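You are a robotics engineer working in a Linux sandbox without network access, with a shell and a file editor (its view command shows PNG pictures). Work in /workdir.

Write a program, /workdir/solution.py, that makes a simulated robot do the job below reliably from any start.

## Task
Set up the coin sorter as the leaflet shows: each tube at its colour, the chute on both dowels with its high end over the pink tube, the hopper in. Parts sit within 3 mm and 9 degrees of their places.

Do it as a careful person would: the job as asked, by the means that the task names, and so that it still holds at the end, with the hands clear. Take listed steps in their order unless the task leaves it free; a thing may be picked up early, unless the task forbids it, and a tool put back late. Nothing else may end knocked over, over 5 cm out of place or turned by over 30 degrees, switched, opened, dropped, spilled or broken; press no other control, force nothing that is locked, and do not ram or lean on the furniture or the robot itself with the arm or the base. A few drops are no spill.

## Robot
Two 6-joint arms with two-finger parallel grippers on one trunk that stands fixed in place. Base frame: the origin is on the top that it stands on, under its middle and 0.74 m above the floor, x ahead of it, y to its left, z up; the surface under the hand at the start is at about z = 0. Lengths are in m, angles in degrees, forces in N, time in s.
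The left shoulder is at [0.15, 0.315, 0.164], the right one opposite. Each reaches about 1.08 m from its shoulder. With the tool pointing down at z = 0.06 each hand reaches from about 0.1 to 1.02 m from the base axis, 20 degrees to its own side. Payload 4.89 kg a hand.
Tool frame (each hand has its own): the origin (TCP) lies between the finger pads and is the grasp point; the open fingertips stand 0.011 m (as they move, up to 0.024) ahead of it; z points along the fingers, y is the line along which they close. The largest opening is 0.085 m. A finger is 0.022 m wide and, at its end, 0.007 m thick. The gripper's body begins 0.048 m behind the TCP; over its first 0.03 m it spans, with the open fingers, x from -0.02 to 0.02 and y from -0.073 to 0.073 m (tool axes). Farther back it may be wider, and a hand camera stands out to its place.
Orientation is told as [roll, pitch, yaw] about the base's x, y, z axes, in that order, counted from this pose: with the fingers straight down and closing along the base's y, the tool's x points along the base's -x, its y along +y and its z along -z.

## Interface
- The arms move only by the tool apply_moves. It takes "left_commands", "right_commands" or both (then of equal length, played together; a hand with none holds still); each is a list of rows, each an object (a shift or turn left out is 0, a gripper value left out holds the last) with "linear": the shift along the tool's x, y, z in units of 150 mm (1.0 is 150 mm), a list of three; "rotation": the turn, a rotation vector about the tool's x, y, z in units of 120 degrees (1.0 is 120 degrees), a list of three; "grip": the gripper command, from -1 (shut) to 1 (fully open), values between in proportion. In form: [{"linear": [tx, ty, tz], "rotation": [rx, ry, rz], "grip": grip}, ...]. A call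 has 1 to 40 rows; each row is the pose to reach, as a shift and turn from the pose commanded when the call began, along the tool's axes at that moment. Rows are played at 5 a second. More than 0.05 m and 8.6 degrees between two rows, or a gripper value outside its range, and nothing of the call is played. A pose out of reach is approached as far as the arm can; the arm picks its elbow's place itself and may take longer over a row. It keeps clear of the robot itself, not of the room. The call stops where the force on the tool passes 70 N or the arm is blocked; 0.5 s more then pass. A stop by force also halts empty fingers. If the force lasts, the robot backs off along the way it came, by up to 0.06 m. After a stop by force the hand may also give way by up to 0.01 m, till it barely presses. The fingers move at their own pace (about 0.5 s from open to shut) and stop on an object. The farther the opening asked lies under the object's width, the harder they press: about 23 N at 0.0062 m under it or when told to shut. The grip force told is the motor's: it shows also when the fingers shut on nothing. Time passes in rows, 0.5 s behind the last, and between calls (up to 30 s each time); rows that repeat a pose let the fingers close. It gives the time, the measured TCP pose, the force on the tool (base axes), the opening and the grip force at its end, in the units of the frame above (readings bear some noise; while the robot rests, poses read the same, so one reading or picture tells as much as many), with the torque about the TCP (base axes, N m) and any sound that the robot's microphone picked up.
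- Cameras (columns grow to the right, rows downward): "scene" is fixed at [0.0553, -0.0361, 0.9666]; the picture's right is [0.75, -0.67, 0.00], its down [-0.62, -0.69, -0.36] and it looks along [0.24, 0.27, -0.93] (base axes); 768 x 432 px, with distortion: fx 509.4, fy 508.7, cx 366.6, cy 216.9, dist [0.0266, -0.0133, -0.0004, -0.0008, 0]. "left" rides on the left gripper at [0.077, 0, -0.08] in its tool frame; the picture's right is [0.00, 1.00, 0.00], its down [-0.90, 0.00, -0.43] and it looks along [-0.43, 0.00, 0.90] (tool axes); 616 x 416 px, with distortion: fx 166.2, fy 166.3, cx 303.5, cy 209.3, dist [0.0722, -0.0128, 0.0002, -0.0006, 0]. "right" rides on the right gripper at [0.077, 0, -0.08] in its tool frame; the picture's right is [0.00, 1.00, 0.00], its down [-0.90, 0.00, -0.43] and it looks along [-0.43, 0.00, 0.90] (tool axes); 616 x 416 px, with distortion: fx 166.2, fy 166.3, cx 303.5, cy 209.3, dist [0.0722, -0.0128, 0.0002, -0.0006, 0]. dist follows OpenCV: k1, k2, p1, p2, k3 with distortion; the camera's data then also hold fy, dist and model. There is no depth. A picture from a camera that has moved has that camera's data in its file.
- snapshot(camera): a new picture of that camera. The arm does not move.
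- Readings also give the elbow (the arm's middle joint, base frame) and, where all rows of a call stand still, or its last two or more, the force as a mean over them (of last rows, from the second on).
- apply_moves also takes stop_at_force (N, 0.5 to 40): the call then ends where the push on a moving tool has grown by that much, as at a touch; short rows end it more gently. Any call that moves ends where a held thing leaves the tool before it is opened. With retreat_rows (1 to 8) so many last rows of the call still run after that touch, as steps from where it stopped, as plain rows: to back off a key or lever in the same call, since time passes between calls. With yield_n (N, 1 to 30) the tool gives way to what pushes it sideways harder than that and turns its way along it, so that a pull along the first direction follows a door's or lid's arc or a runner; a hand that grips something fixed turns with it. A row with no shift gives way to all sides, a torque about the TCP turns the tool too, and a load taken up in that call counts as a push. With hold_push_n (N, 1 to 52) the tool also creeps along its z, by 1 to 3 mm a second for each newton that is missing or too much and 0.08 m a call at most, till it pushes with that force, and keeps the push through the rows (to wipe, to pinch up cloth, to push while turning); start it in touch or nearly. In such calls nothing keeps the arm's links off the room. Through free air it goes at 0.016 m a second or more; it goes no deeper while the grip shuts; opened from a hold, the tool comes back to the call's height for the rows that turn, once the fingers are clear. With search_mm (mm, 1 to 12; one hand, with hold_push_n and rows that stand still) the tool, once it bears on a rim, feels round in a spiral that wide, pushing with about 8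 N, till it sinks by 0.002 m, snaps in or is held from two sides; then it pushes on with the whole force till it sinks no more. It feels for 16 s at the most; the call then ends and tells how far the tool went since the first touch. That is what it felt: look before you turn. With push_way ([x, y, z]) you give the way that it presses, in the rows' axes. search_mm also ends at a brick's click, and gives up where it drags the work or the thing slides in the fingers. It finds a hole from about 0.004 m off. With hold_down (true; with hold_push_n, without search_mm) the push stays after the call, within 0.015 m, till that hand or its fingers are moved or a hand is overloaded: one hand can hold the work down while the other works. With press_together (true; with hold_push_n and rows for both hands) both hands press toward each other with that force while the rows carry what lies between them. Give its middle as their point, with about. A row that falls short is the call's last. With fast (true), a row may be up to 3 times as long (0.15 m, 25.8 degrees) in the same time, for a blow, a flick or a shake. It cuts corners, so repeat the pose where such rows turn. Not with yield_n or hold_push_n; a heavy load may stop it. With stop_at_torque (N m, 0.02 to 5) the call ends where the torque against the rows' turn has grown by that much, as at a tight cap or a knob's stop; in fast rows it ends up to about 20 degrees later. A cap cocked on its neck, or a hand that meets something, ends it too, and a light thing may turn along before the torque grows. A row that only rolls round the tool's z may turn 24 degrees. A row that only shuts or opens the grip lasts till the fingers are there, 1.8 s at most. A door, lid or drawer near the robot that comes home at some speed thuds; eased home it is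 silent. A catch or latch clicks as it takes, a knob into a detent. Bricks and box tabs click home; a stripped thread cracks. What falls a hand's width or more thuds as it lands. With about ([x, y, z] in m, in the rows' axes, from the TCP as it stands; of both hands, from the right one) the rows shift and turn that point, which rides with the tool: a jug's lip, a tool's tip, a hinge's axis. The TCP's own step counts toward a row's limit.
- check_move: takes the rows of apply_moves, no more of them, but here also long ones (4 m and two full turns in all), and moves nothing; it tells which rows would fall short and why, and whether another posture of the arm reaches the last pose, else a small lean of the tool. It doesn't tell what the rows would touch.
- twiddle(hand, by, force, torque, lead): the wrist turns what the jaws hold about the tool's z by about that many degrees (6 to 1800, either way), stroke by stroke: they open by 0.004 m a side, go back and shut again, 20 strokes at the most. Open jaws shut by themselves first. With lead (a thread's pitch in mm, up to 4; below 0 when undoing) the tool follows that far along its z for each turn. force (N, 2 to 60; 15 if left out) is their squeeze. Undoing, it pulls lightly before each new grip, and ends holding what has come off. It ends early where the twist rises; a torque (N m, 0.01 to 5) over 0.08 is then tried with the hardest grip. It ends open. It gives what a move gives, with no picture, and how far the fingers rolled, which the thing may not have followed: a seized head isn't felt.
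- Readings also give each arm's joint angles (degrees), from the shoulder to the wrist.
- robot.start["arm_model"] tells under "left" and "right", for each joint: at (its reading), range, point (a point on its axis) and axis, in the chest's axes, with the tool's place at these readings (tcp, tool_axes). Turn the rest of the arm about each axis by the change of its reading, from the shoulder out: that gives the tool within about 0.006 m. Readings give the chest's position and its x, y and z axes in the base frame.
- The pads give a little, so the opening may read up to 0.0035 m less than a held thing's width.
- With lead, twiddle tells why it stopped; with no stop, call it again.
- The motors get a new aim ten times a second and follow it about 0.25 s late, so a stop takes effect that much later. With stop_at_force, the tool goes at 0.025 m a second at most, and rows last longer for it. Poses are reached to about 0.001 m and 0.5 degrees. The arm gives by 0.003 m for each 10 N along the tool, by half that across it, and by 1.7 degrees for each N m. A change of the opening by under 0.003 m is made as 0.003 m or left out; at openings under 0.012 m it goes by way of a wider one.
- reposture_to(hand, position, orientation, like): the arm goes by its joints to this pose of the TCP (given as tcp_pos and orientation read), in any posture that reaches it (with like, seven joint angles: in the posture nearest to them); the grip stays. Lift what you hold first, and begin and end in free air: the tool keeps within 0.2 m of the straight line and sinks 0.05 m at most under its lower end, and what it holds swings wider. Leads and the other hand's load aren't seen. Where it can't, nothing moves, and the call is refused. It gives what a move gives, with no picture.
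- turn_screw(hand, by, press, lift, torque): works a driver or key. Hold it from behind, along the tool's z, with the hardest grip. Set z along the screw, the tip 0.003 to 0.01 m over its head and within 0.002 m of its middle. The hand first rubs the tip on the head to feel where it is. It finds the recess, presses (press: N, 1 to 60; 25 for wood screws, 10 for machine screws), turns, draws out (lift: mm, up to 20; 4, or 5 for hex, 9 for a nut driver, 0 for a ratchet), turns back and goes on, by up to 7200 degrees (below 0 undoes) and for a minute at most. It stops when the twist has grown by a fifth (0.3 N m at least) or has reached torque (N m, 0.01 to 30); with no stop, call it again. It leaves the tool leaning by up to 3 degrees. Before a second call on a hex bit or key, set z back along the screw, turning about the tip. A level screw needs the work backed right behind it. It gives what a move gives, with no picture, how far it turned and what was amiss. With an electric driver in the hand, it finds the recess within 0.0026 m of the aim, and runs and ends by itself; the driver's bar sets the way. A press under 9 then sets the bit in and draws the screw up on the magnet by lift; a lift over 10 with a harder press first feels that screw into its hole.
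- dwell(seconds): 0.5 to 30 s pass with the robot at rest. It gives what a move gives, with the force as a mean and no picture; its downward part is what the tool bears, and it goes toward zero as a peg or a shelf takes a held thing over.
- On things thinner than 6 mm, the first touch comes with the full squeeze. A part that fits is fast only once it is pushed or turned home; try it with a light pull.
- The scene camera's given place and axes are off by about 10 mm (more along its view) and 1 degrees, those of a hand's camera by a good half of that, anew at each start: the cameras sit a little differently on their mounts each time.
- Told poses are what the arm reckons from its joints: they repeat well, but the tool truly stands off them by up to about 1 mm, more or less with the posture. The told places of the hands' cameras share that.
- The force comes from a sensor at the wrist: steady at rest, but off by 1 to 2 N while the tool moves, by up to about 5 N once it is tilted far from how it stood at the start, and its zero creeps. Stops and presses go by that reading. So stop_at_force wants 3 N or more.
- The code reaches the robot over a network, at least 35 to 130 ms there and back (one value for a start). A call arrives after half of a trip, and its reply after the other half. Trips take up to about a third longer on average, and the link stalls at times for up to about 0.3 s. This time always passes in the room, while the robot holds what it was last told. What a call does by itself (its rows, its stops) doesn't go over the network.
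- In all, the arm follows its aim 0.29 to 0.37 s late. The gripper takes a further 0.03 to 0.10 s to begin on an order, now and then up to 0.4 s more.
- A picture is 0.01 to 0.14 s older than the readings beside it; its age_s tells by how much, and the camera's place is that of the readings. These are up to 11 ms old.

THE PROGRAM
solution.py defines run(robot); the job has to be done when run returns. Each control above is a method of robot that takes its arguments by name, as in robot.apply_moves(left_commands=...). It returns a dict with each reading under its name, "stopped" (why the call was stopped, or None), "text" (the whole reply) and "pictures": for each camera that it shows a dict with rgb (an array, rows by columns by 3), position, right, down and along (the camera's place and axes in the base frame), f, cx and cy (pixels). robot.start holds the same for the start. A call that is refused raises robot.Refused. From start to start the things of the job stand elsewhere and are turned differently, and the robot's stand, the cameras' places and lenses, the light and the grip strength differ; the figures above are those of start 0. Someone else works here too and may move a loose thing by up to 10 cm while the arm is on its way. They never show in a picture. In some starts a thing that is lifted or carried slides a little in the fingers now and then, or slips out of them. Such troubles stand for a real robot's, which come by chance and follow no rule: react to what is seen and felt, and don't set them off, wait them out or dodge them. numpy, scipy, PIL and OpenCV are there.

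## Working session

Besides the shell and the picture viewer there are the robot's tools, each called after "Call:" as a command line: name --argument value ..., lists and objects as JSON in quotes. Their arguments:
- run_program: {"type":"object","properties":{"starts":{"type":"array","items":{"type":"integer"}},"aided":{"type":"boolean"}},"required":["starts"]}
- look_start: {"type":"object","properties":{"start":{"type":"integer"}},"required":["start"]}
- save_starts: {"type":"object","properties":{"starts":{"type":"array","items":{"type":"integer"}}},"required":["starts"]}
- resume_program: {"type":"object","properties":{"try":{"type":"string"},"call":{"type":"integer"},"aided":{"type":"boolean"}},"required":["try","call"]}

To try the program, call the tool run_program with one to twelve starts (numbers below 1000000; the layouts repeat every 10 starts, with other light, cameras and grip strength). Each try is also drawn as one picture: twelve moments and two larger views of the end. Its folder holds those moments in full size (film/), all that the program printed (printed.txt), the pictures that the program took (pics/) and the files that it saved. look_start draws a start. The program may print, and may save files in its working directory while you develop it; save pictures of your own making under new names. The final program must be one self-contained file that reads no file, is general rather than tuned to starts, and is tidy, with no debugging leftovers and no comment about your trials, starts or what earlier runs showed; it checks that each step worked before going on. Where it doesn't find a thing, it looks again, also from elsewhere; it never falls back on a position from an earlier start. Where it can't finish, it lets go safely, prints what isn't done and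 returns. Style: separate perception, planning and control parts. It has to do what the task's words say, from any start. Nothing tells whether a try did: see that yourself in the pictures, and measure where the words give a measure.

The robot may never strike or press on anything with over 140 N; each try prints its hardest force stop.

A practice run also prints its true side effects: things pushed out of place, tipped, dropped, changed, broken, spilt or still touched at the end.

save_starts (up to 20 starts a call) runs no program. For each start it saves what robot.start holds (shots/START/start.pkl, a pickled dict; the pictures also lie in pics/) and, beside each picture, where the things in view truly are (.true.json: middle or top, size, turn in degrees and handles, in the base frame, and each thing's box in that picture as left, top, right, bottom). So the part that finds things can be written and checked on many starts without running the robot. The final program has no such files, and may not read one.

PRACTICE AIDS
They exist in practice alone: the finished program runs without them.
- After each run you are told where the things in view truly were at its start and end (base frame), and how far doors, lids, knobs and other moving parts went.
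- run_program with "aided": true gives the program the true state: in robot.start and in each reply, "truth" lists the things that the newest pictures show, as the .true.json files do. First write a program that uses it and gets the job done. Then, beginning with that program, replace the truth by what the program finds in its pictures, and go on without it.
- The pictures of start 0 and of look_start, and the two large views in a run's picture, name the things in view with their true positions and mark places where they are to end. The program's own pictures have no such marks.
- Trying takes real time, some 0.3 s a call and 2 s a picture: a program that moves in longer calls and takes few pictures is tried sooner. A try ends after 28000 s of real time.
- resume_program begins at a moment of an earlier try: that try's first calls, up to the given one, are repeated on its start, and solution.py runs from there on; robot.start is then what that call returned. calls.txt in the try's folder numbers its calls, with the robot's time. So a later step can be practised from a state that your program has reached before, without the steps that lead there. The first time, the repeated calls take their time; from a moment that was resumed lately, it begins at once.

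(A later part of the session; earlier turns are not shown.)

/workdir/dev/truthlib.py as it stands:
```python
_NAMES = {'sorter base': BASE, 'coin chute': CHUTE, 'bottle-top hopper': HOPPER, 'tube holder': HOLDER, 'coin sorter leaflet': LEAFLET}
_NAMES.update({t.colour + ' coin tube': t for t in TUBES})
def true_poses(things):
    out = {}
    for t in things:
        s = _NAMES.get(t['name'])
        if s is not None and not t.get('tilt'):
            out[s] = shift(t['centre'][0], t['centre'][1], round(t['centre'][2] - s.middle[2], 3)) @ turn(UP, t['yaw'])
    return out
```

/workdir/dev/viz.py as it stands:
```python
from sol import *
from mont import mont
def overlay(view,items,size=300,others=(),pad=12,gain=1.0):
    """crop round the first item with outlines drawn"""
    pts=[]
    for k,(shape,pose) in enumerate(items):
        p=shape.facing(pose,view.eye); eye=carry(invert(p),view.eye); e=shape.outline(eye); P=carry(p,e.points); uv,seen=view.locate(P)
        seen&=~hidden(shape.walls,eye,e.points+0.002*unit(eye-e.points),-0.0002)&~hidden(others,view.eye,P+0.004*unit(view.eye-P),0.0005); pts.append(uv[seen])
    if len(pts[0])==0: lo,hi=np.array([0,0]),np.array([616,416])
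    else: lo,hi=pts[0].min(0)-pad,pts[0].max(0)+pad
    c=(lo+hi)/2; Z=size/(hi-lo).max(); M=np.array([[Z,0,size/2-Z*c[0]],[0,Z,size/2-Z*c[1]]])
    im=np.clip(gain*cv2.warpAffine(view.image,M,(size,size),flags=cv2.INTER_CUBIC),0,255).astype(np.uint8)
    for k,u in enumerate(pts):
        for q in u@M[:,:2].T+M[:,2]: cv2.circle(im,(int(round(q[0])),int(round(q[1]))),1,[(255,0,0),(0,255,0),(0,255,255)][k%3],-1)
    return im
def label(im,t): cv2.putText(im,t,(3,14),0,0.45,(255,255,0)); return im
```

Call:
run_program --starts '[100,101,102,103,104,105,106,107,108,109]' --aided false

```text
start 100: the program ran to its end; ended at 490 s after 275 calls; force stops 0; side effects: none; picture: runs/025_start100/film.png
truly, at the start (base frame, m): sorter base middle [0.382, 0.192, 0.051], turned -104.0 degrees; pink coin tube middle [0.245, 0.122, 0.035], turned 95.0 degrees; yellow coin tube middle [0.164, 0.108, 0.03], turned -1.0 degrees; green coin tube middle [0.079, 0.132, 0.03], turned 46.0 degrees; blue coin tube middle [0.147, 0.179, 0.03], turned 100.0 degrees; purple coin tube middle [0.241, 0.176, 0.035], turned 95.0 degrees; coin chute middle [0.292, 0.414, 0.046], turned 177.0 degrees; bottle-top hopper middle [0.266, -0.107, 0.028], turned 90.0 degrees; coin sorter leaflet middle [0.588, 0.13, 0.133], turned -94.0 degrees; tube holder middle [0.245, 0.122, 0.007], turned -85.0 degrees; pink plug middle [0.352, -0.152, 0.006], turned -90.0 degrees; pink plug middle [0.352, -0.248, 0.006], turned -90.0 degrees; pink lead middle [0.249, -0.2, 0.003]
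truly, at the end (base frame, m): sorter base middle [0.382, 0.19, 0.051], turned -104.0 degrees; pink coin tube middle [0.395, 0.24, 0.048], turned 117.0 degrees; yellow coin tube middle [0.386, 0.206, 0.048], turned 29.0 degrees; green coin tube middle [0.378, 0.171, 0.048], turned 91.0 degrees; blue coin tube middle [0.369, 0.136, 0.048], turned 106.0 degrees; purple coin tube middle [0.36, 0.101, 0.048], turned 91.0 degrees; coin chute middle [0.382, 0.191, 0.13], turned -104.0 degrees; bottle-top hopper middle [0.405, 0.279, 0.191], turned 114.0 degrees
The coin sorter is set up.

start 101: the program ran to its end; ended at 524 s after 284 calls; force stops 0; side effects: none; picture: runs/025_start101/film.png
truly, at the start (base frame, m): sorter base middle [0.348, 0.202, 0.051], turned -93.0 degrees; pink coin tube middle [0.137, 0.108, 0.03], turned 63.0 degrees; yellow coin tube middle [0.241, -0.018, 0.03], turned 115.0 degrees; green coin tube middle [0.153, 0.297, 0.03], turned -112.0 degrees; blue coin tube middle [0.062, 0.212, 0.03], turned 63.0 degrees; purple coin tube middle [0.127, 0.225, 0.03], turned 142.0 degrees; coin chute middle [0.334, 0.444, 0.046], turned 174.0 degrees; bottle-top hopper middle [0.356, -0.019, 0.028], turned 54.0 degrees; coin sorter leaflet middle [0.563, 0.086, 0.133], turned -95.0 degrees; pink plug middle [0.352, -0.152, 0.006], turned -90.0 degrees; pink plug middle [0.352, -0.248, 0.006], turned -90.0 degrees
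truly, at the end (base frame, m): sorter base middle [0.348, 0.202, 0.051], turned -93.0 degrees; pink coin tube middle [0.35, 0.254, 0.048], turned 46.0 degrees; yellow coin tube middle [0.349, 0.218, 0.048], turned 109.0 degrees; green coin tube middle [0.346, 0.183, 0.048], turned 161.0 degrees; blue coin tube middle [0.344, 0.146, 0.048], turned 39.0 degrees; purple coin tube middle [0.342, 0.111, 0.048], turned 109.0 degrees; coin chute middle [0.348, 0.203, 0.13], turned -93.0 degrees; bottle-top hopper middle [0.353, 0.294, 0.191], turned 82.0 degrees
The coin sorter is set up.

start 102: the program ran to its end; ended at 511 s after 279 calls; force stops 0; side effects: none; picture: runs/025_start102/film.png
truly, at the start (base frame, m): sorter base middle [0.365, 0.194, 0.051], turned -72.0 degrees; pink coin tube middle [0.125, 0.161, 0.03], turned 81.0 degrees; yellow coin tube middle [0.213, 0.003, 0.03], turned -24.0 degrees; green coin tube middle [0.227, 0.34, 0.03], turned -2.0 degrees; blue coin tube middle [0.127, 0.076, 0.03], turned -156.0 degrees; purple coin tube middle [0.157, 0.223, 0.03], turned -88.0 degrees; coin chute middle [0.303, 0.463, 0.046], turned 149.0 degrees; bottle-top hopper middle [0.263, -0.064, 0.028], turned -18.0 degrees; coin sorter leaflet middle [0.595, 0.154, 0.133], turned -85.0 degrees; tube holder middle [0.208, 0.19, 0.007], turned -90.0 degrees; pink plug middle [0.352, -0.152, 0.006], turned -90.0 degrees; pink lead middle [0.249, -0.2, 0.003]; pink plug middle [0.352, -0.248, 0.006], turned -90.0 degrees
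truly, at the end (base frame, m): sorter base middle [0.337, 0.15, 0.051], turned -65.0 degrees; pink coin tube middle [0.315, 0.197, 0.048], turned 61.0 degrees; yellow coin tube middle [0.33, 0.164, 0.048], turned -27.0 degrees; green coin tube middle [0.346, 0.132, 0.048], turned -6.0 degrees; blue coin tube middle [0.361, 0.099, 0.048], turned 147.0 degrees; purple coin tube middle [0.376, 0.066, 0.048], turned -89.0 degrees; coin chute middle [0.337, 0.15, 0.13], turned -65.0 degrees; bottle-top hopper middle [0.298, 0.234, 0.191], turned 16.0 degrees
The coin sorter is set up.

start 103: the program ran to its end; ended at 1335 s after 656 calls; force stops 0; side effects: none; picture: runs/025_start103/film.png
truly, at the start (base frame, m): sorter base middle [0.342, 0.168, 0.051], turned 97.0 degrees; pink coin tube middle [0.201, 0.178, 0.035], turned 92.0 degrees; yellow coin tube middle [0.128, 0.149, 0.03], turned -104.0 degrees; green coin tube middle [0.233, 0.338, 0.03], turned -34.0 degrees; blue coin tube middle [0.072, 0.178, 0.03], turned 43.0 degrees; purple coin tube middle [0.16, 0.224, 0.03], turned 87.0 degrees; coin chute middle [0.442, 0.41, 0.046], turned 173.0 degrees; bottle-top hopper middle [0.248, -0.086, 0.028], turned -64.0 degrees; coin sorter leaflet middle [0.594, 0.137, 0.133], turned -88.0 degrees; pink plug middle [0.352, -0.152, 0.006], turned -90.0 degrees; tube holder middle [0.201, 0.178, 0.007], turned -88.0 degrees; pink lead middle [0.249, -0.2, 0.003]; pink plug middle [0.352, -0.248, 0.006], turned -90.0 degrees
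truly, at the end (base frame, m): sorter base middle [0.337, 0.169, 0.051], turned 98.0 degrees; pink coin tube middle [0.344, 0.117, 0.048], turned 83.0 degrees; yellow coin tube middle [0.34, 0.153, 0.048], turned -157.0 degrees; green coin tube middle [0.335, 0.189, 0.048], turned -36.0 degrees; blue coin tube middle [0.33, 0.224, 0.048], turned 19.0 degrees; purple coin tube middle [0.325, 0.26, 0.048], turned 82.0 degrees; coin chute middle [0.336, 0.169, 0.13], turned 98.0 degrees; bottle-top hopper middle [0.248, -0.086, 0.028], turned -64.0 degrees
Trouble: the base is not where it was.
Giving up: the base is not to be seen.
Not done: hopper.

start 104: the program ran to its end; ended at 492 s after 274 calls; force stops 0; side effects: none; picture: runs/025_start104/film.png
truly, at the start (base frame, m): sorter base middle [0.361, 0.271, 0.051], turned 105.0 degrees; pink coin tube middle [0.244, 0.233, 0.03], turned 37.0 degrees; yellow coin tube middle [0.227, 0.056, 0.03], turned 179.0 degrees; green coin tube middle [0.187, 0.476, 0.03], turned 84.0 degrees; blue coin tube middle [0.17, 0.181, 0.03], turned -54.0 degrees; purple coin tube middle [0.141, 0.283, 0.03], turned -43.0 degrees; coin chute middle [0.366, 0.493, 0.046], turned -2.0 degrees; bottle-top hopper middle [0.121, 0.048, 0.028], turned -160.0 degrees; coin sorter leaflet middle [0.567, 0.147, 0.133], turned -88.0 degrees; pink plug middle [0.352, -0.102, 0.006], turned -90.0 degrees; pink plug middle [0.352, -0.198, 0.006], turned -90.0 degrees; pink lead middle [0.249, -0.15, 0.003]; yellow plug middle [0.352, -0.242, 0.006], turned -90.0 degrees
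truly, at the end (base frame, m): sorter base middle [0.361, 0.271, 0.051], turned 105.0 degrees; pink coin tube middle [0.374, 0.222, 0.048], turned 21.0 degrees; yellow coin tube middle [0.365, 0.256, 0.048], turned -178.0 degrees; green coin tube middle [0.356, 0.291, 0.048], turned 38.0 degrees; blue coin tube middle [0.346, 0.326, 0.048], turned -59.0 degrees; purple coin tube middle [0.336, 0.36, 0.048], turned -56.0 degrees; coin chute middle [0.361, 0.272, 0.13], turned 105.0 degrees; bottle-top hopper middle [0.385, 0.183, 0.191], turned -94.0 degrees
The coin sorter is set up.

start 105: the program ran to its end; ended at 557 s after 292 calls; force stops 0; side effects: none; picture: runs/025_start105/film.png
truly, at the start (base frame, m): sorter base middle [0.352, 0.146, 0.051], turned 98.0 degrees; pink coin tube middle [0.228, 0.183, 0.035], turned 86.0 degrees; yellow coin tube middle [0.051, 0.13, 0.03], turned -82.0 degrees; green coin tube middle [0.265, 0.397, 0.03], turned -77.0 degrees; blue coin tube middle [0.155, 0.204, 0.03], turned -116.0 degrees; purple coin tube middle [0.149, 0.292, 0.03], turned -7.0 degrees; coin chute middle [0.298, 0.455, 0.046], turned 0.0 degrees; bottle-top hopper middle [0.263, -0.062, 0.028], turned -118.0 degrees; coin sorter leaflet middle [0.574, 0.096, 0.133], turned -85.0 degrees; pink plug middle [0.352, -0.152, 0.006], turned -90.0 degrees; tube holder middle [0.228, 0.183, 0.007], turned -94.0 degrees; pink lead middle [0.249, -0.2, 0.003]; pink plug middle [0.352, -0.248, 0.006], turned -90.0 degrees
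truly, at the end (base frame, m): sorter base middle [0.349, 0.145, 0.051], turned 100.0 degrees; pink coin tube middle [0.357, 0.095, 0.048], turned 79.0 degrees; yellow coin tube middle [0.352, 0.13, 0.048], turned -39.0 degrees; green coin tube middle [0.345, 0.165, 0.048], turned -79.0 degrees; blue coin tube middle [0.339, 0.2, 0.048], turned -126.0 degrees; purple coin tube middle [0.334, 0.236, 0.048], turned 14.0 degrees; coin chute middle [0.349, 0.145, 0.13], turned 100.0 degrees; bottle-top hopper middle [0.364, 0.055, 0.191], turned -100.0 degrees
The coin sorter is set up.

start 106: the program ran to its end; ended at 744 s after 382 calls; force stops 0; side effects: none; picture: runs/025_start106/film.png
truly, at the start (base frame, m): sorter base middle [0.376, 0.48, 0.051], turned -94.0 degrees; pink coin tube middle [0.208, 0.595, 0.03], turned 100.0 degrees; yellow coin tube middle [0.182, 0.384, 0.03], turned -18.0 degrees; green coin tube middle [0.256, 0.54, 0.035], turned 92.0 degrees; blue coin tube middle [0.262, 0.378, 0.035], turned 92.0 degrees; purple coin tube middle [0.143, 0.608, 0.03], turned 106.0 degrees; coin chute middle [0.386, 0.727, 0.046], turned 176.0 degrees; bottle-top hopper middle [0.077, 0.24, 0.028], turned -76.0 degrees; pink plug middle [0.352, 0.052, 0.006], turned -90.0 degrees; yellow plug middle [0.352, 0.008, 0.006], turned -90.0 degrees; pink plug middle [0.352, 0.148, 0.006], turned -90.0 degrees; yellow plug middle [0.352, -0.088, 0.006], turned -90.0 degrees; pink lead middle [0.249, 0.1, 0.003]; yellow lead middle [0.248, -0.04, 0.003]; coin sorter leaflet middle [0.575, 0.443, 0.133], turned -93.0 degrees
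truly, at the end (base frame, m): sorter base middle [0.376, 0.48, 0.051], turned -94.0 degrees; pink coin tube middle [0.38, 0.532, 0.048], turned 60.0 degrees; yellow coin tube middle [0.378, 0.496, 0.048], turned -28.0 degrees; green coin tube middle [0.375, 0.46, 0.048], turned -13.0 degrees; blue coin tube middle [0.372, 0.424, 0.048], turned 40.0 degrees; purple coin tube middle [0.369, 0.389, 0.048], turned 64.0 degrees; coin chute middle [0.376, 0.481, 0.13], turned -95.0 degrees; bottle-top hopper middle [0.384, 0.571, 0.191], turned -108.0 degrees
Trouble: the green tube slipped out of the fingers.
Trouble: the green tube slipped out of the fingers.
Trouble: the hopper is not between the fingers.
The coin sorter is set up.

start 107: the program ran to its end; ended at 850 s after 488 calls; force stops 0; side effects: none; picture: runs/025_start107/film.png
truly, at the start (base frame, m): sorter base middle [0.355, 0.182, 0.051], turned -99.0 degrees; pink coin tube middle [0.234, 0.231, 0.03], turned 24.0 degrees; yellow coin tube middle [0.195, 0.045, 0.03], turned -37.0 degrees; green coin tube middle [0.233, 0.449, 0.03], turned 38.0 degrees; blue coin tube middle [0.082, 0.199, 0.03], turned 155.0 degrees; purple coin tube middle [0.119, 0.252, 0.03], turned -5.0 degrees; coin chute middle [0.377, 0.502, 0.046], turned 104.0 degrees; bottle-top hopper middle [0.332, -0.076, 0.028], turned 58.0 degrees; coin sorter leaflet middle [0.566, 0.222, 0.133], turned -93.0 degrees; pink plug middle [0.352, -0.152, 0.006], turned -90.0 degrees; tube holder middle [0.196, 0.232, 0.007], turned -89.0 degrees; pink lead middle [0.249, -0.2, 0.003]
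truly, at the end (base frame, m): sorter base middle [0.355, 0.182, 0.051], turned -99.0 degrees; yellow coin tube middle [0.358, 0.197, 0.048], turned -50.0 degrees; green coin tube middle [0.351, 0.161, 0.048], turned 14.0 degrees; blue coin tube middle [0.346, 0.126, 0.048], turned 120.0 degrees; purple coin tube middle [0.341, 0.091, 0.048], turned 66.0 degrees; coin chute middle [0.355, 0.182, 0.13], turned -99.0 degrees; bottle-top hopper middle [0.37, 0.273, 0.191], turned 111.0 degrees
Trouble: the purple tube is not between the fingers.
Trouble: the purple tube slipped out of the fingers.
Trouble: no hand can bring the purple tube to its place.
Trouble: no hand can bring the purple tube to its place.
Trouble: the purple tube is not between the fingers.
The coin sorter is set up.

start 108: the program ran to its end; ended at 492 s after 279 calls; force stops 0; side effects: none; picture: runs/025_start108/film.png
truly, at the start (base frame, m): sorter base middle [0.336, 0.214, 0.051], turned -92.0 degrees; pink coin tube middle [0.082, 0.197, 0.03], turned 98.0 degrees; yellow coin tube middle [0.149, -0.004, 0.03], turned -125.0 degrees; green coin tube middle [0.124, 0.258, 0.03], turned 106.0 degrees; blue coin tube middle [0.123, 0.13, 0.03], turned -86.0 degrees; purple coin tube middle [0.215, 0.237, 0.035], turned 91.0 degrees; coin chute middle [0.306, 0.433, 0.046], turned -178.0 degrees; bottle-top hopper middle [0.294, -0.058, 0.028], turned -178.0 degrees; coin sorter leaflet middle [0.525, 0.142, 0.133], turned -87.0 degrees; tube holder middle [0.215, 0.183, 0.007], turned -89.0 degrees; pink plug middle [0.352, -0.152, 0.006], turned -90.0 degrees
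truly, at the end (base frame, m): sorter base middle [0.329, 0.154, 0.051], turned -92.0 degrees; pink coin tube middle [0.33, 0.206, 0.048], turned 69.0 degrees; yellow coin tube middle [0.329, 0.171, 0.048], turned 171.0 degrees; green coin tube middle [0.328, 0.134, 0.048], turned 0.0 degrees; blue coin tube middle [0.328, 0.098, 0.048], turned -106.0 degrees; purple coin tube middle [0.326, 0.062, 0.048], turned 71.0 degrees; coin chute middle [0.329, 0.154, 0.13], turned -92.0 degrees; bottle-top hopper middle [0.332, 0.246, 0.191], turned -162.0 degrees
The coin sorter is set up.

start 109: the program ran to its end; ended at 555 s after 310 calls; force stops 0; side effects: none; picture: runs/025_start109/film.png
truly, at the start (base frame, m): sorter base middle [0.372, 0.108, 0.051], turned -103.0 degrees; pink coin tube middle [0.133, 0.281, 0.03], turned -176.0 degrees; yellow coin tube middle [0.259, -0.017, 0.03], turned 163.0 degrees; green coin tube middle [0.066, 0.212, 0.03], turned -175.0 degrees; blue coin tube middle [0.266, 0.246, 0.03], turned 178.0 degrees; purple coin tube middle [0.208, 0.244, 0.035], turned 90.0 degrees; coin chute middle [0.372, 0.501, 0.046], turned 99.0 degrees; bottle-top hopper middle [0.164, -0.051, 0.028], turned -107.0 degrees; coin sorter leaflet middle [0.586, 0.24, 0.133], turned -87.0 degrees; pink plug middle [0.352, -0.152, 0.006], turned -90.0 degrees; tube holder middle [0.208, 0.19, 0.007], turned -90.0 degrees
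truly, at the end (base frame, m): sorter base middle [0.372, 0.108, 0.051], turned -103.0 degrees; pink coin tube middle [0.383, 0.158, 0.048], turned 98.0 degrees; yellow coin tube middle [0.376, 0.123, 0.048], turned 74.0 degrees; green coin tube middle [0.368, 0.088, 0.048], turned 150.0 degrees; blue coin tube middle [0.36, 0.053, 0.048], turned 153.0 degrees; purple coin tube middle [0.352, 0.018, 0.048], turned 10.0 degrees; coin chute middle [0.373, 0.108, 0.13], turned -103.0 degrees; bottle-top hopper middle [0.394, 0.198, 0.191], turned -55.0 degrees
Trouble: the purple tube slipped out of the fingers.
The coin sorter is set up.
```

View /workdir/runs/025_start103/film.png

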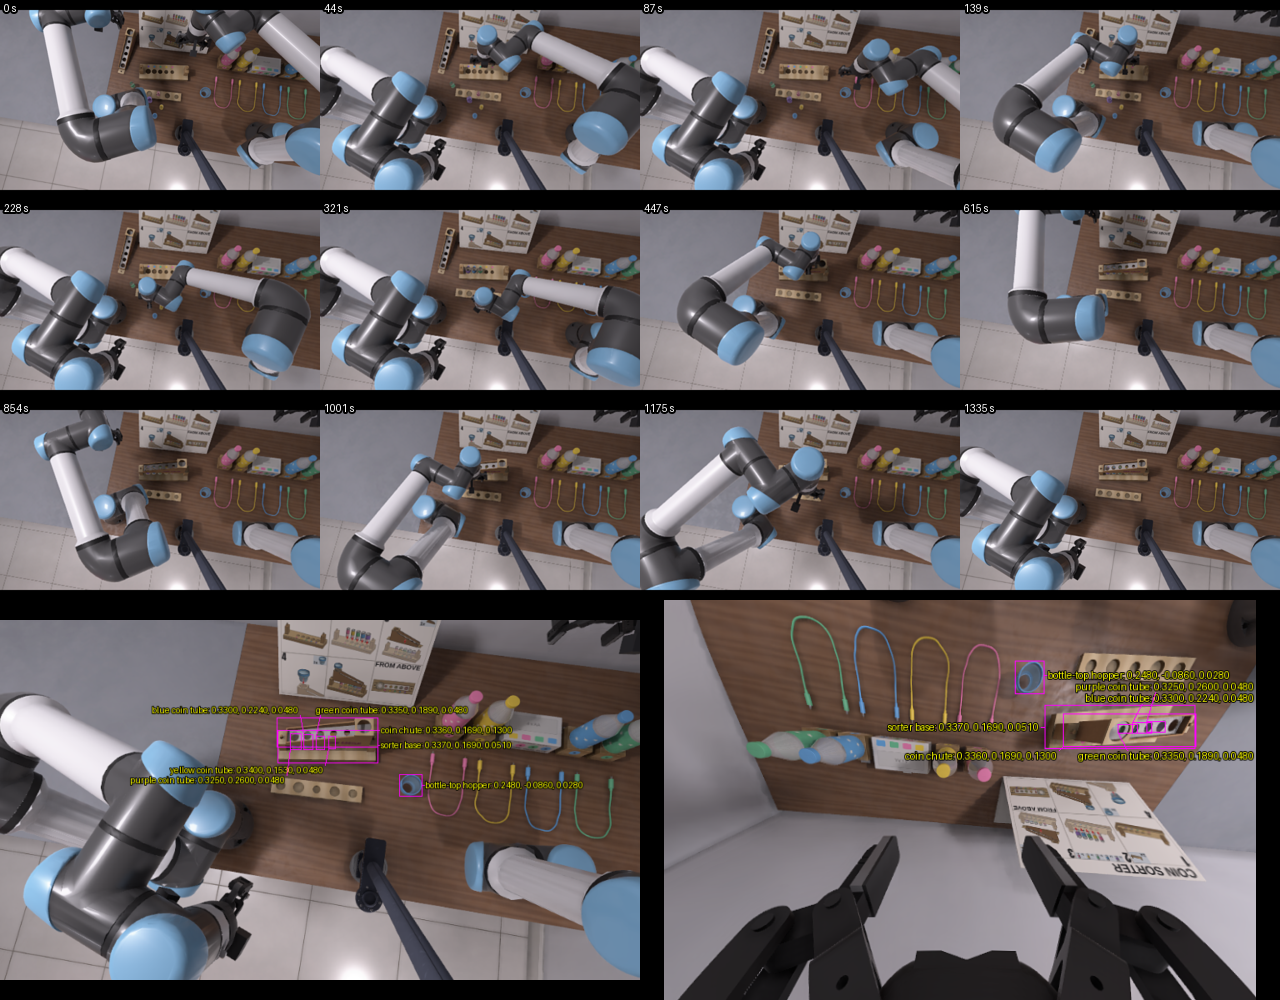

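View /workdir/runs/025_start107/film.png

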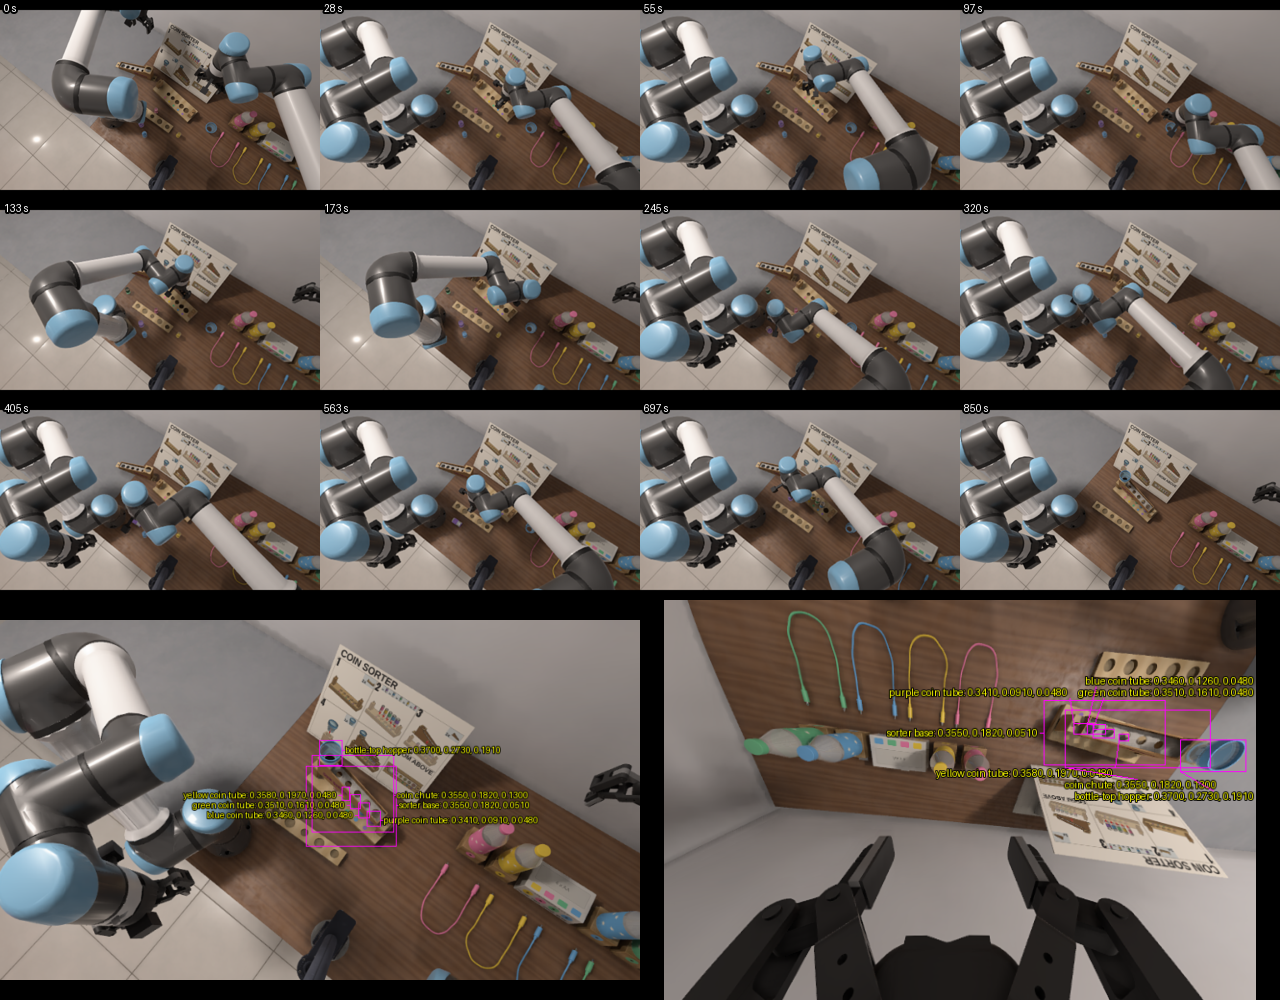

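```bash
cd /workdir; ls runs/025_start103 runs/025_start103/film; ls runs/025_start103/pics | wc -l; sed -n 195,300p runs/025_start103/calls.txt | cut -c1-170
```

```text
runs/025_start103:
calls.txt
film
film.png
pics
printed.txt
solution.py

runs/025_start103/film:
00_0s.png
01_44s.png
02_87s.png
03_139s.png
04_228s.png
05_321s.png
06_447s.png
07_615s.png
08_854s.png
09_1001s.png
10_1175s.png
11_1335s.png
350
195 355.0 s apply_moves
196 357.5 s apply_moves
197 357.6 s snapshot
198 357.8 s check_move
199 361.7 s apply_moves
200 361.7 s snapshot
201 361.9 s check_move
202 364.0 s apply_moves
203 365.8 s apply_moves
204 365.9 s snapshot
205 367.3 s apply_moves
206 370.4 s apply_moves
207 371.4 s apply_moves
208 373.7 s apply_moves
209 373.8 s snapshot
210 373.9 s check_move
211 378.4 s apply_moves
212 379.7 s apply_moves
213 379.8 s snapshot
214 379.9 s check_move
215 382.3 s apply_moves
216 382.4 s snapshot
217 383.2 s check_move
218 386.7 s apply_moves
219 390.1 s apply_moves
220 391.2 s apply_moves
221 391.3 s check_move
222 395.2 s apply_moves
223 398.9 s apply_moves
224 398.9 s snapshot
225 400.5 s apply_moves
226 404.2 s apply_moves
227 404.2 s snapshot
228 405.6 s apply_moves
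229 406.4 s apply_moves
230 408.9 s apply_moves
231 409.0 s snapshot
232 410.4 s check_move
233 414.1 s apply_moves
234 417.8 s apply_moves
235 417.8 s snapshot
236 418.8 s check_move
237 421.3 s apply_moves
238 423.2 s apply_moves
239 423.2 s snapshot
240 425.4 s apply_moves
241 427.6 s apply_moves
242 429.0 s apply_moves
243 447.2 s apply_moves
244 449.2 s apply_moves
245 451.4 s apply_moves
246 451.5 s snapshot
247 451.7 s check_move
248 455.2 s apply_moves
249 458.6 s apply_moves
250 459.7 s apply_moves
251 459.8 s snapshot
252 459.9 s check_move
253 462.5 s apply_moves
254 462.6 s snapshot
255 466.8 s dwell
256 468.7 s apply_moves
257 468.8 s check_move
258 472.3 s apply_moves
259 472.3 s snapshot
260 472.4 s check_move
261 475.1 s apply_moves
262 475.2 s snapshot
263 477.0 s check_move
264 479.7 s apply_moves
265 479.8 s snapshot
266 482.3 s check_move
267 484.9 s apply_moves
268 485.0 s snapshot
269 487.3 s check_move
270 490.2 s apply_moves
271 490.3 s snapshot
272 492.7 s check_move
273 495.8 s apply_moves
274 495.9 s snapshot
275 498.4 s check_move
276 501.2 s apply_moves
277 501.3 s snapshot
278 503.8 s check_move
279 507.1 s apply_moves
280 507.2 s snapshot
281 507.2 s check_move
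282 509.9 s apply_moves
283 510.0 s snapshot
284 511.8 s check_move
285 516.2 s apply_moves
286 520.7 s apply_moves
287 520.8 s snapshot
288 520.9 s check_move
289 523.6 s apply_moves
290 523.6 s snapshot
291 525.8 s check_move
292 530.1 s apply_moves
293 534.2 s apply_moves
294 534.3 s snapshot
295 534.3 s check_move
296 537.0 s apply_moves
297 537.1 s snapshot
298 538.8 s check_move
299 543.3 s apply_moves
300 547.8 s apply_moves
```

```bash
cd /workdir; ls runs/025_start103/pics | grep png | tr '\n' ' ' | cut -c1-3000; echo; ls runs/025_start107/pics | grep png | tail -14 | tr '\n' ' '; cat dev/lg.py; cat dev/recorder.py
```

```text
000_left.png 000_right.png 000_scene.png 007_right.png 011_right.png 014_right.png 018_right.png 023_right.png 029_right.png 034_right.png 038_right.png 043_right.png 047_right.png 051_right.png 054_right.png 058_right.png 065_left.png 069_left.png 072_left.png 076_left.png 081_left.png 085_left.png 090_left.png 093_left.png 098_left.png 102_left.png 105_left.png 109_left.png 112_left.png 122_right.png 125_right.png 130_right.png 133_right.png 137_right.png 143_right.png 147_right.png 151_right.png 155_right.png 158_right.png 163_right.png 168_right.png 172_right.png 176_right.png 180_right.png 183_right.png 188_right.png 193_right.png 196_right.png 200_right.png 204_right.png 207_right.png 211_right.png 217_right.png 221_right.png 224_right.png 228_right.png 232_right.png 236_right.png 241_right.png 246_right.png 249_right.png 258_left.png 261_left.png 265_left.png 269_left.png 274_left.png 282_left.png 287_left.png 290_left.png 296_left.png 299_left.png 302_left.png 305_left.png 308_left.png 311_left.png 315_left.png 318_left.png 321_left.png 325_left.png 328_left.png 333_left.png 336_left.png 340_left.png 345_left.png 348_left.png 352_left.png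 355_left.png 359_left.png 362_left.png 366_left.png 369_left.png 372_left.png 375_left.png 379_left.png 382_left.png 385_left.png 388_left.png 391_left.png 394_left.png 398_left.png 401_left.png 404_left.png 410_right.png 415_left.png 420_left.png 423_left.png 427_left.png 430_left.png 436_left.png 440_left.png 443_left.png 449_right.png 453_right.png 456_right.png 460_right.png 464_right.png 467_right.png 475_left.png 479_left.png 482_left.png 486_left.png 490_left.png 493_left.png 498_left.png 503_left.png 506_left.png 510_left.png 516_left.png 519_left.png 523_left.png 526_left.png 530_left.png 533_left.png 537_left.png 540_left.png 545_left.png 549_left.png 552_left.png 556_left.png 560_left.png 563_left.png 568_left.png 575_right.png 582_left.png 588_left.png 592_left.png 595_left.png 599_left.png 603_left.png 606_left.png 611_left.png 616_left.png 619_left.png 625_right.png 628_right.png 631_right.png 635_right.png 643_left.png 647_left.png 650_left.png 654_left.png 658_left.png 661_left.png 665_left.png 670_left.png 673_left.png 677_left.png 681_left.png 684_left.png 688_left.png 692_left.png 695_left.png 700_left.png 704_left.png 707_left.png 

479_left.png 483_left.png 489_left.png 493_left.png 499_left.png 503_left.png 506_left.png 510_left.png 514_left.png 518_left.png 523_left.png 527_left.png 530_left.png 533_left.png from sol import *
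import pickle,glob,sys
from viz import *
exec(open('/workdir/dev/truthlib.py').read())
SH={s.name:s for s in [BASE,HOLDER,CHUTE,HOPPER,LEAFLET]+TUBES}
class Run:
    def __init__(s,name):
        s.dir=sorted(glob.glob('/workdir/runs/%s*'%name))[0]; s.start,s.log,s.notes=pickle.load(open(s.dir+'/log.pkl','rb')); s.by={n['i']+1:n for n in s.notes}
    def view(s,k,late=False):
        n=s.by[k]; cam=Camera(); m=[x for x in s.notes if x['side']==n['side']][-1] if late else n
        cam.correction=m['corr']; cam.cast=tuple(n['cast']); cam.is_calibrated=True; return View(s.log[k-1][2]['pictures'][n['side']],cam,n['opening'])
    def poses(s,k):
        "beliefs after picture k"
        later=[j for j in s.by if j>k]; return {SH[a]:b for a,b in s.by[later[0] if later else k]['poses'].items()}
    def before(s,k): return {SH[a]:b for a,b in s.by[k]['poses'].items()}
    def raw(s,k): return {_NAMES[t['name']]:t for t in s.log[k-1][2].get('truth',()) if t['name'] in _NAMES}
    def truth(s,k): return true_poses(s.log[k-1][2].get('truth',()))
    def pic(s,k): return label(np.ascontiguousarray(s.log[k-1][2]['pictures'][s.by[k]['side']]['rgb']).copy(),str(k))
if __name__=='__main__':
    r=Run(sys.argv[1]); mont([r.pic(int(k)) for k in sys.argv[2:]],3 if len(sys.argv)>6 else 2)
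import pickle as _pickle, time as _time, traceback as _tb
class _Recorder:
    def __init__(s, robot):
        s.robot = robot; s.start = robot.start; s.Refused = robot.Refused; s.log = []; s.n = 0; s.t0 = _time.time(); s.truth = {}
    def __getattr__(s, name):
        def call(**kw):
            if len(s.log) > globals().get('_LIMIT', 800) and _time.time() - s.t0 > 900: raise SystemExit('call limit')
            try: r = getattr(s.robot, name)(**kw)
            except s.Refused as e:
                s.log.append((name, kw, ('refused', str(e)))); print('   REFUSED', name, str(e)[:200]); raise
            s.log.append((name, kw, r))
            if name == 'apply_moves':
                side = 'left' if 'left_commands' in kw else 'right'
                heard = [l for l in r['text'].split('\n') if 'heard' in l or 'short' in l]
                opts = {k: v for k, v in kw.items() if 'commands' not in k and k != 'push_way'}
                if opts or r['stopped'] or heard:
                    print('   [%d] t%.0f' % (len(s.log), r['time_s']), side, opts, r[side + '_tcp_pos'], 'F', r[side + '_contact_force'], 'w', r[side + '_gripper_width'], (r['stopped'] or '')[:60], [h[:120] for h in heard])
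            if name == 'check_move' and 'fall short' in r['text']: print('   [%d] check:' % len(s.log), r['text'][:160].replace('\n', ' '))
            return r
        return call
_run = run; _SHOWN = globals().get("_SHOWN", 3)
def run(robot):
    rec = _Recorder(robot); t = _time.time(); c = _time.process_time()
    import contextlib, io
    out = io.StringIO()
    try:
        with contextlib.redirect_stdout(out): _run(rec)
    except BaseException: out.write(_tb.format_exc()); print(_tb.format_exc()[-600:])
    finally:
        open('trace.txt', 'w').write(out.getvalue())
        print('\n'.join([l[:150] for l in out.getvalue().split('\n') if l and not l.startswith((' ', 'route'))][-_SHOWN:]))
        _pickle.dump((rec.start, rec.log, globals().get('_notes')), open('log.pkl', 'wb'))
        print('calls', len(rec.log), 'pics', sum(l[0] == 'snapshot' for l in rec.log), 'real %.0f cpu %.0f' % (_time.time() - t, _time.process_time() - c))
```

```bash
cd /workdir; python - <<'E'
import cv2,numpy as np
def m(run,names,out,cols=3):
    ims=[]
    for n in names:
        im=cv2.imread(f'runs/{run}/pics/{n}.png'); cv2.putText(im,n,(5,20),0,0.6,(0,255,255),2); ims.append(im)
    while len(ims)%cols: ims.append(ims[0]*0)
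    cv2.imwrite(out,np.vstack([np.hstack(ims[i:i+cols]) for i in range(0,len(ims),cols)]))
m('025_start103',['265_left','269_left','274_left','282_left','287_left','290_left'],'dev/a.png')
m('025_start107',['523_left' if 0 else '523_left'],'dev/b.png',1) if 0 else None
E
ls runs/025_start107/pics | grep png | tail -8 | tr '\n' ' '; cat dev/mk
```

```text
506_left.png 510_left.png 514_left.png 518_left.png 523_left.png 527_left.png 530_left.png 533_left.png #!/bin/sh
cd /workdir && python dev/build.py dev dev/truthlib.py dev/debug.py "$@" && python -c "import ast;ast.parse(open('solution.py').read())"
```

View /workdir/dev/a.png

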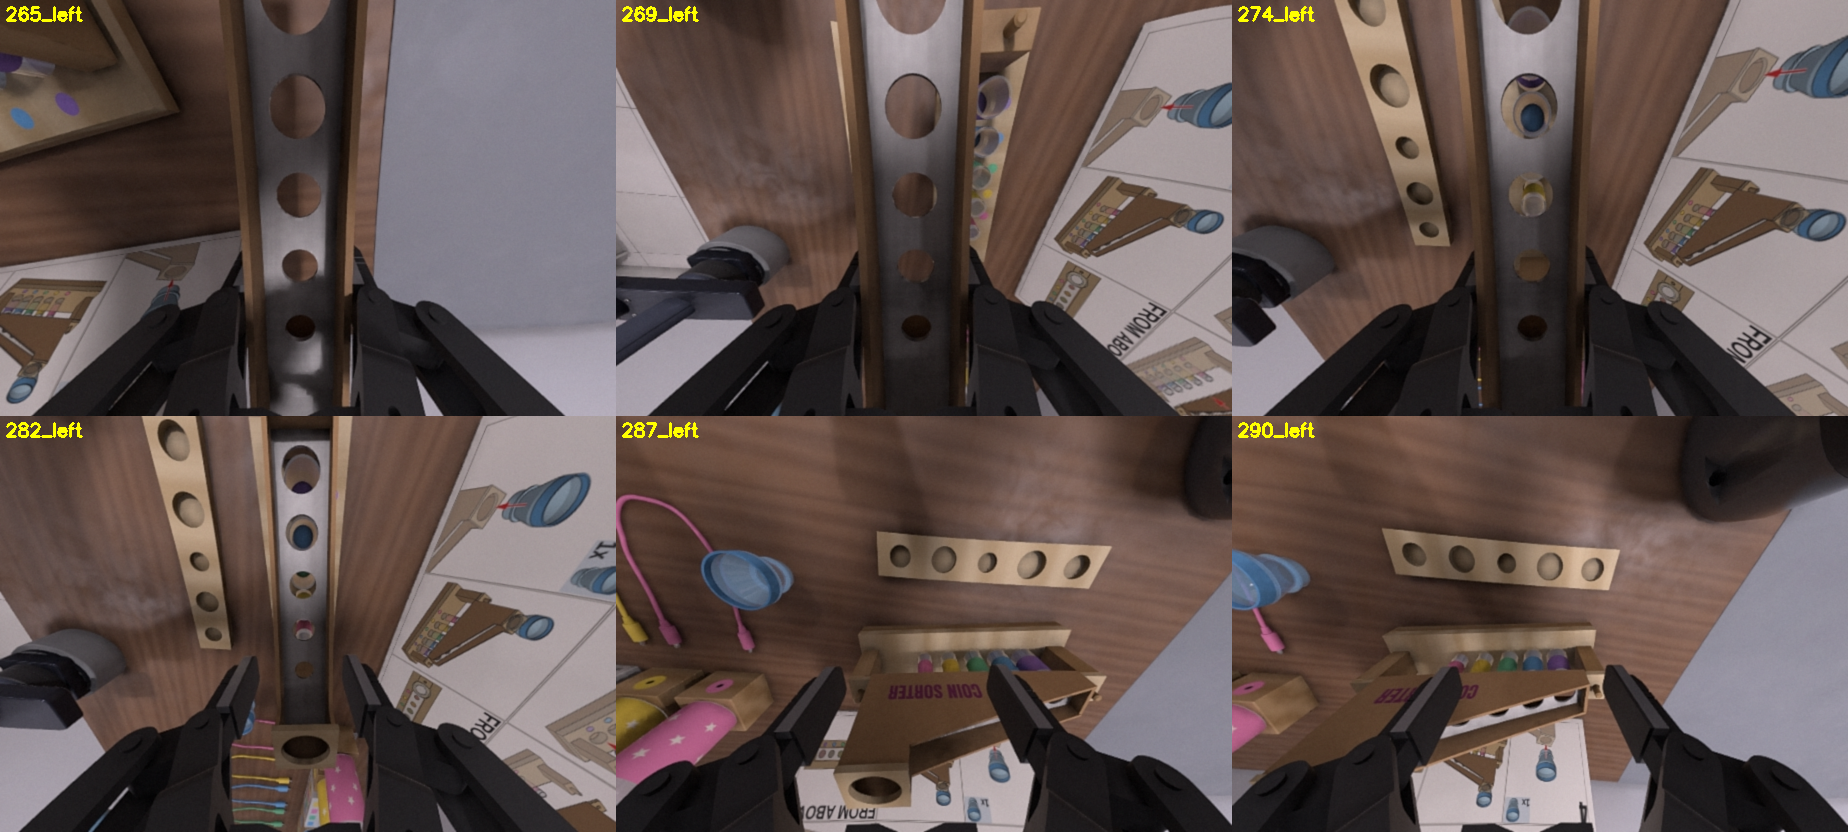

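```bash
cd /workdir; cp solution.py dev/final_025.py; sed -i "s/and _time.time() - s.t0 > 900: raise/and _time.time() - s.t0 > globals().get('_PATIENCE', 900): raise/" dev/recorder.py; printf '_LIMIT = 330; _PATIENCE = 0\n' > dev/short.py; ./dev/mk dev/short.py; cat dev/debug.py
```

```text
dev 2085 lines
_T = {}; _RAW = {}
def _err(shape, pose):
    t = _RAW.get(shape)
    if t is None: return 'no truth'
    e = (carry(pose, shape.middle) - t['centre']) * 1000
    s = 'err %.1f %.1f %.1f' % tuple(e)
    if not shape.is_round: s += ' yaw %.2f' % wrap(bearing(pose[:, 0]) - t['yaw'])
    if t.get("tilt") or tilt_of(pose) > 1: s += " tilt %.1f/%s" % (tilt_of(pose), t.get("tilt")) + (" at %s" % t["centre"] if t.get("tilt", 0) > 10 else "")
    return s
_last = [None]
_sight = sight
def _wrap():
    import time
    f0, c0, h0, k0, s0, l0 = Tracker.find, Tracker.confirm, Tracker.held, Tracker.calibrate, search, Hand.look
    def look(self, *a, **k):
        v = l0(self, *a, **k); r = self.robot.log[-1][2]
        for t in r.get('truth', ()):
            if t['name'] in _NAMES: _RAW[_NAMES[t['name']]] = t
        _notes.append(dict(i=len(self.robot.log) - 1, side=self.side, opening=self.opening, load=self.load and (self.load.shape.name, self.load.pose),
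                           corr=self.camera.correction, cast=self.camera.cast, poses={s.name: p for s, p in _job[0].scene.poses.items()}, state=_state()))
        v.n = len(self.robot.log); return v
    def search_(*a, **k):
        r = s0(*a, **k)
        if len(a) > 5: print('     askew', desc(a[0], r))
        elif _last[0] is None or merit(r) > merit(_last[0]): _last[0] = r
        return r
    def desc(shape, s): return 'none' if s is None else 'c%.2f s%.2f m%.2f %s' % (s.colour, s.support, merit(s), _err(shape, s.pose))
    def find(self, shape, views, *a, **k):
        _last[0] = None; t = time.time(); r = f0(self, shape, views, *a, **k)
        print('   [%d] find' % views[-1].n, shape.name, len(views), r, desc(shape, _last[0]), ('-> ' + _err(shape, self.scene.poses[shape])) if r and (_last[0] is None or self.scene.poses[shape] is not _last[0].pose) else '', '%.1fs' % (time.time() - t)); return r
    def confirm(self, shape, views, *a, **k):
        r = c0(self, shape, views, *a, **k); p = self.scene.poses[shape]
        s = _sight(shape, p, views, self.others(shape), STANDING / 100)
        print('   [%d] confirm' % views[-1].n, shape.name, r, desc(shape, s)); return r
    def held(self, load, view, *a, **k):
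        r = h0(self, load, view, *a, **k); s = _sight(load.shape, view.tool @ r.pose, [view], (), STANDING / 100)
        print('   [%d] held' % view.n, load.shape.name, desc(load.shape, s), 'slid', (step_of(r.pose @ invert(load.pose)) * [1e3, 1e3, 1e3, 1, 1, 1]).round(1)[[0, 2, 4]]); return r
    def calibrate(self, views):
        r = k0(self, views); p = self.scene.poses[BASE]
        print('   [%d] calibrate' % views[-1].n, r, (step_of(views[0].camera.correction) * [1e3, 1e3, 1e3, 1, 1, 1]).round(1), _err(BASE, p),
              np.round([fit(BASE, p, [v], STANDING / 100, self.others(BASE))[1] for v in views], 2)); return r
    Tracker.find, Tracker.confirm, Tracker.held, Tracker.calibrate, Hand.look = find, confirm, held, calibrate, look
    globals()['search'] = search_
    r0 = Tracker.sits
    def sits(self, part, views):
        r = r0(self, part, views)
        if not views: return r
        print('   [%d] sits' % views[-1].n, part.name, r, desc(part, _sight(part, self.scene.seat(part), views, self.others(part), STANDING)))
        return r
    Tracker.sits = sits
    j0, a0 = Job.__init__, Job.approach
    def init(self, robot): _job.append(self); j0(self, robot)
    def approach(self, part, *a, **k):
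        t = time.time(); x = a0(self, part, *a, **k)
        print('   approach', part.name, x.arm.side, 'cost %.1f tilt %.0f/%.0f' % (x.cost, 180 - tilt_of(x.pick), 180 - tilt_of(x.place)), 'seat' if x.to_seat else 'RELAY', '%.0fs' % (time.time() - t)); return x
    Job.__init__, Job.approach = init, approach
    w0, i0 = Job.work_on, Job.insert
    def work_on(self, part): print(part and part.name); return w0(self, part)
    Job.work_on = work_on
    g0 = Job.let_go
    def let_go(self):
        p = self.hand.load.shape
        try: print('   let go', p.name, 'over seat %.1f' % (1000 * ((self.hand.pose @ self.hand.load.pose)[2, 3] - self.scene.seat(p)[2, 3])))
        except KeyError: pass
        g0(self)
    Job.let_go = let_go
_notes = []; _job = []
_wrap()

_SH = {s.name: s for s in _NAMES.values()}
def _state():
    j = _job[0]; sc = j.scene
    return dict(seated=[s.name for s in sc.seated], lost={s.name: p for s, p in sc.lost.items()}, clutter=[c.corners for c in sc.clutter], spots=sc.spots, active=j.hand.side,
                hands={h.side: dict(aim=h.aim, pose=h.pose, offset=h.offset, opening=h.opening, cam=dict(vars(h.camera)), load=h.load and (h.load.shape.name,) + tuple(h.load[1:])) for h in (j.rig.hand, j.rig.idle)})
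_run0 = run
def _resumed(job):
    try: job.assemble()
    except Hopeless as e: print('Giving up:', e)
    job.finish()
def run(robot):
    if robot.start.get('time_s', 1) == 0: return _run0(robot)
    import pickle, glob
    for line in open('/workdir/dev/resume.txt').read().strip().split('\n'):
        name, call = line.split()
        start, log, notes = pickle.load(open(glob.glob('/workdir/runs/%s*/log.pkl' % name)[0], 'rb'))
        if np.abs(np.subtract(log[int(call) - 1][2]['pictures'][[n for n in notes if n['i'] + 1 == int(call)][0]['side']]['position'], list(robot.start['pictures'].values())[0]['position'])).max() < 0.002: break
    del log
    n = [n for n in notes if n['i'] + 1 == int(call)][0]; st = n['state']
    robot.start = start; job = Job(robot); sc = job.scene
    sc.poses = {_SH[k]: p for k, p in n['poses'].items()}; sc.seated = {_SH[k] for k in st['seated']}; sc.lost = {_SH[k]: st['lost'][k] for k in st['lost']}; job.is_surveyed = True
    sc.clutter = [Solid(c) for c in st['clutter']]; sc.spots = st['spots']
    if job.hand.side != st['active']: job.rig.hand, job.rig.idle = job.rig.idle, job.rig.hand
    for h in (job.rig.hand, job.rig.idle):
        d = st['hands'][h.side]; h.aim, h.pose, h.offset, h.opening = d['aim'], d['pose'], d['offset'], d['opening']; vars(h.camera).update(d['cam']); h.camera.cast = tuple(h.camera.cast)
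        h.load = d['load'] and Load(_SH[d['load'][0]], *d['load'][1:])
    robot.log.extend([('skipped', {}, {})] * int(call))
    _resumed(job)
```

Call:
run_program --starts '[103]' --aided true

```text
start 103: the program ran to its end; ended at 623 s after 331 calls; force stops 0; side effects: cs chute is still touched; picture: runs/026_start103/film.png
truly, at the start (base frame, m): sorter base middle [0.342, 0.168, 0.051], turned 97.0 degrees; pink coin tube middle [0.201, 0.178, 0.035], turned 92.0 degrees; yellow coin tube middle [0.128, 0.149, 0.03], turned -104.0 degrees; green coin tube middle [0.233, 0.338, 0.03], turned -34.0 degrees; blue coin tube middle [0.072, 0.178, 0.03], turned 43.0 degrees; purple coin tube middle [0.16, 0.224, 0.03], turned 87.0 degrees; coin chute middle [0.442, 0.41, 0.046], turned 173.0 degrees; bottle-top hopper middle [0.248, -0.086, 0.028], turned -64.0 degrees; coin sorter leaflet middle [0.594, 0.137, 0.133], turned -88.0 degrees; pink plug middle [0.352, -0.152, 0.006], turned -90.0 degrees; tube holder middle [0.201, 0.178, 0.007], turned -88.0 degrees; pink lead middle [0.249, -0.2, 0.003]; pink plug middle [0.352, -0.248, 0.006], turned -90.0 degrees
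truly, at the end (base frame, m): sorter base middle [0.342, 0.168, 0.051], turned 97.0 degrees; pink coin tube middle [0.348, 0.116, 0.048], turned 82.0 degrees; yellow coin tube middle [0.343, 0.152, 0.048], turned 170.0 degrees; green coin tube middle [0.339, 0.188, 0.048], turned -22.0 degrees; blue coin tube middle [0.335, 0.224, 0.048], turned 22.0 degrees; purple coin tube middle [0.331, 0.26, 0.048], turned 81.0 degrees; coin chute middle [0.441, 0.411, 0.111], turned 173.0 degrees; bottle-top hopper middle [0.248, -0.086, 0.028], turned -64.0 degrees; coin sorter leaflet middle [0.594, 0.137, 0.133], turned -88.0 degrees; tube holder middle [0.201, 0.178, 0.007], turned -88.0 degrees

    action()
    ~~~~~~^^
  File "solution.py", line 1865, in back_off
    self.hand.rest(1.5)
    ~~~~~~~~~~~~~~^^^^^
  File "solution.py", line 1527, in rest
    self.read(self.robot.dwell(seconds=seconds))
              ~~~~~~~~~~~~~~~~^^^^^^^^^^^^^^^^^
  File "solution.py", line 2059, in call
    if len(s.log) > globals().get('_LIMIT', 800) and _time.time() - s.t0 > globals().get('_PATIENCE', 900): raise SystemExit('call limit')
                                                                                                            ^^^^^^^^^^^^^^^^^^^^^^^^^^^^^^
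SystemExit: call limit

During handling of the above exception, another exception occurred:
Traceback (most recent call last):
SystemExit: call limit
calls 331 pics 87 real 1068 cpu 156
```

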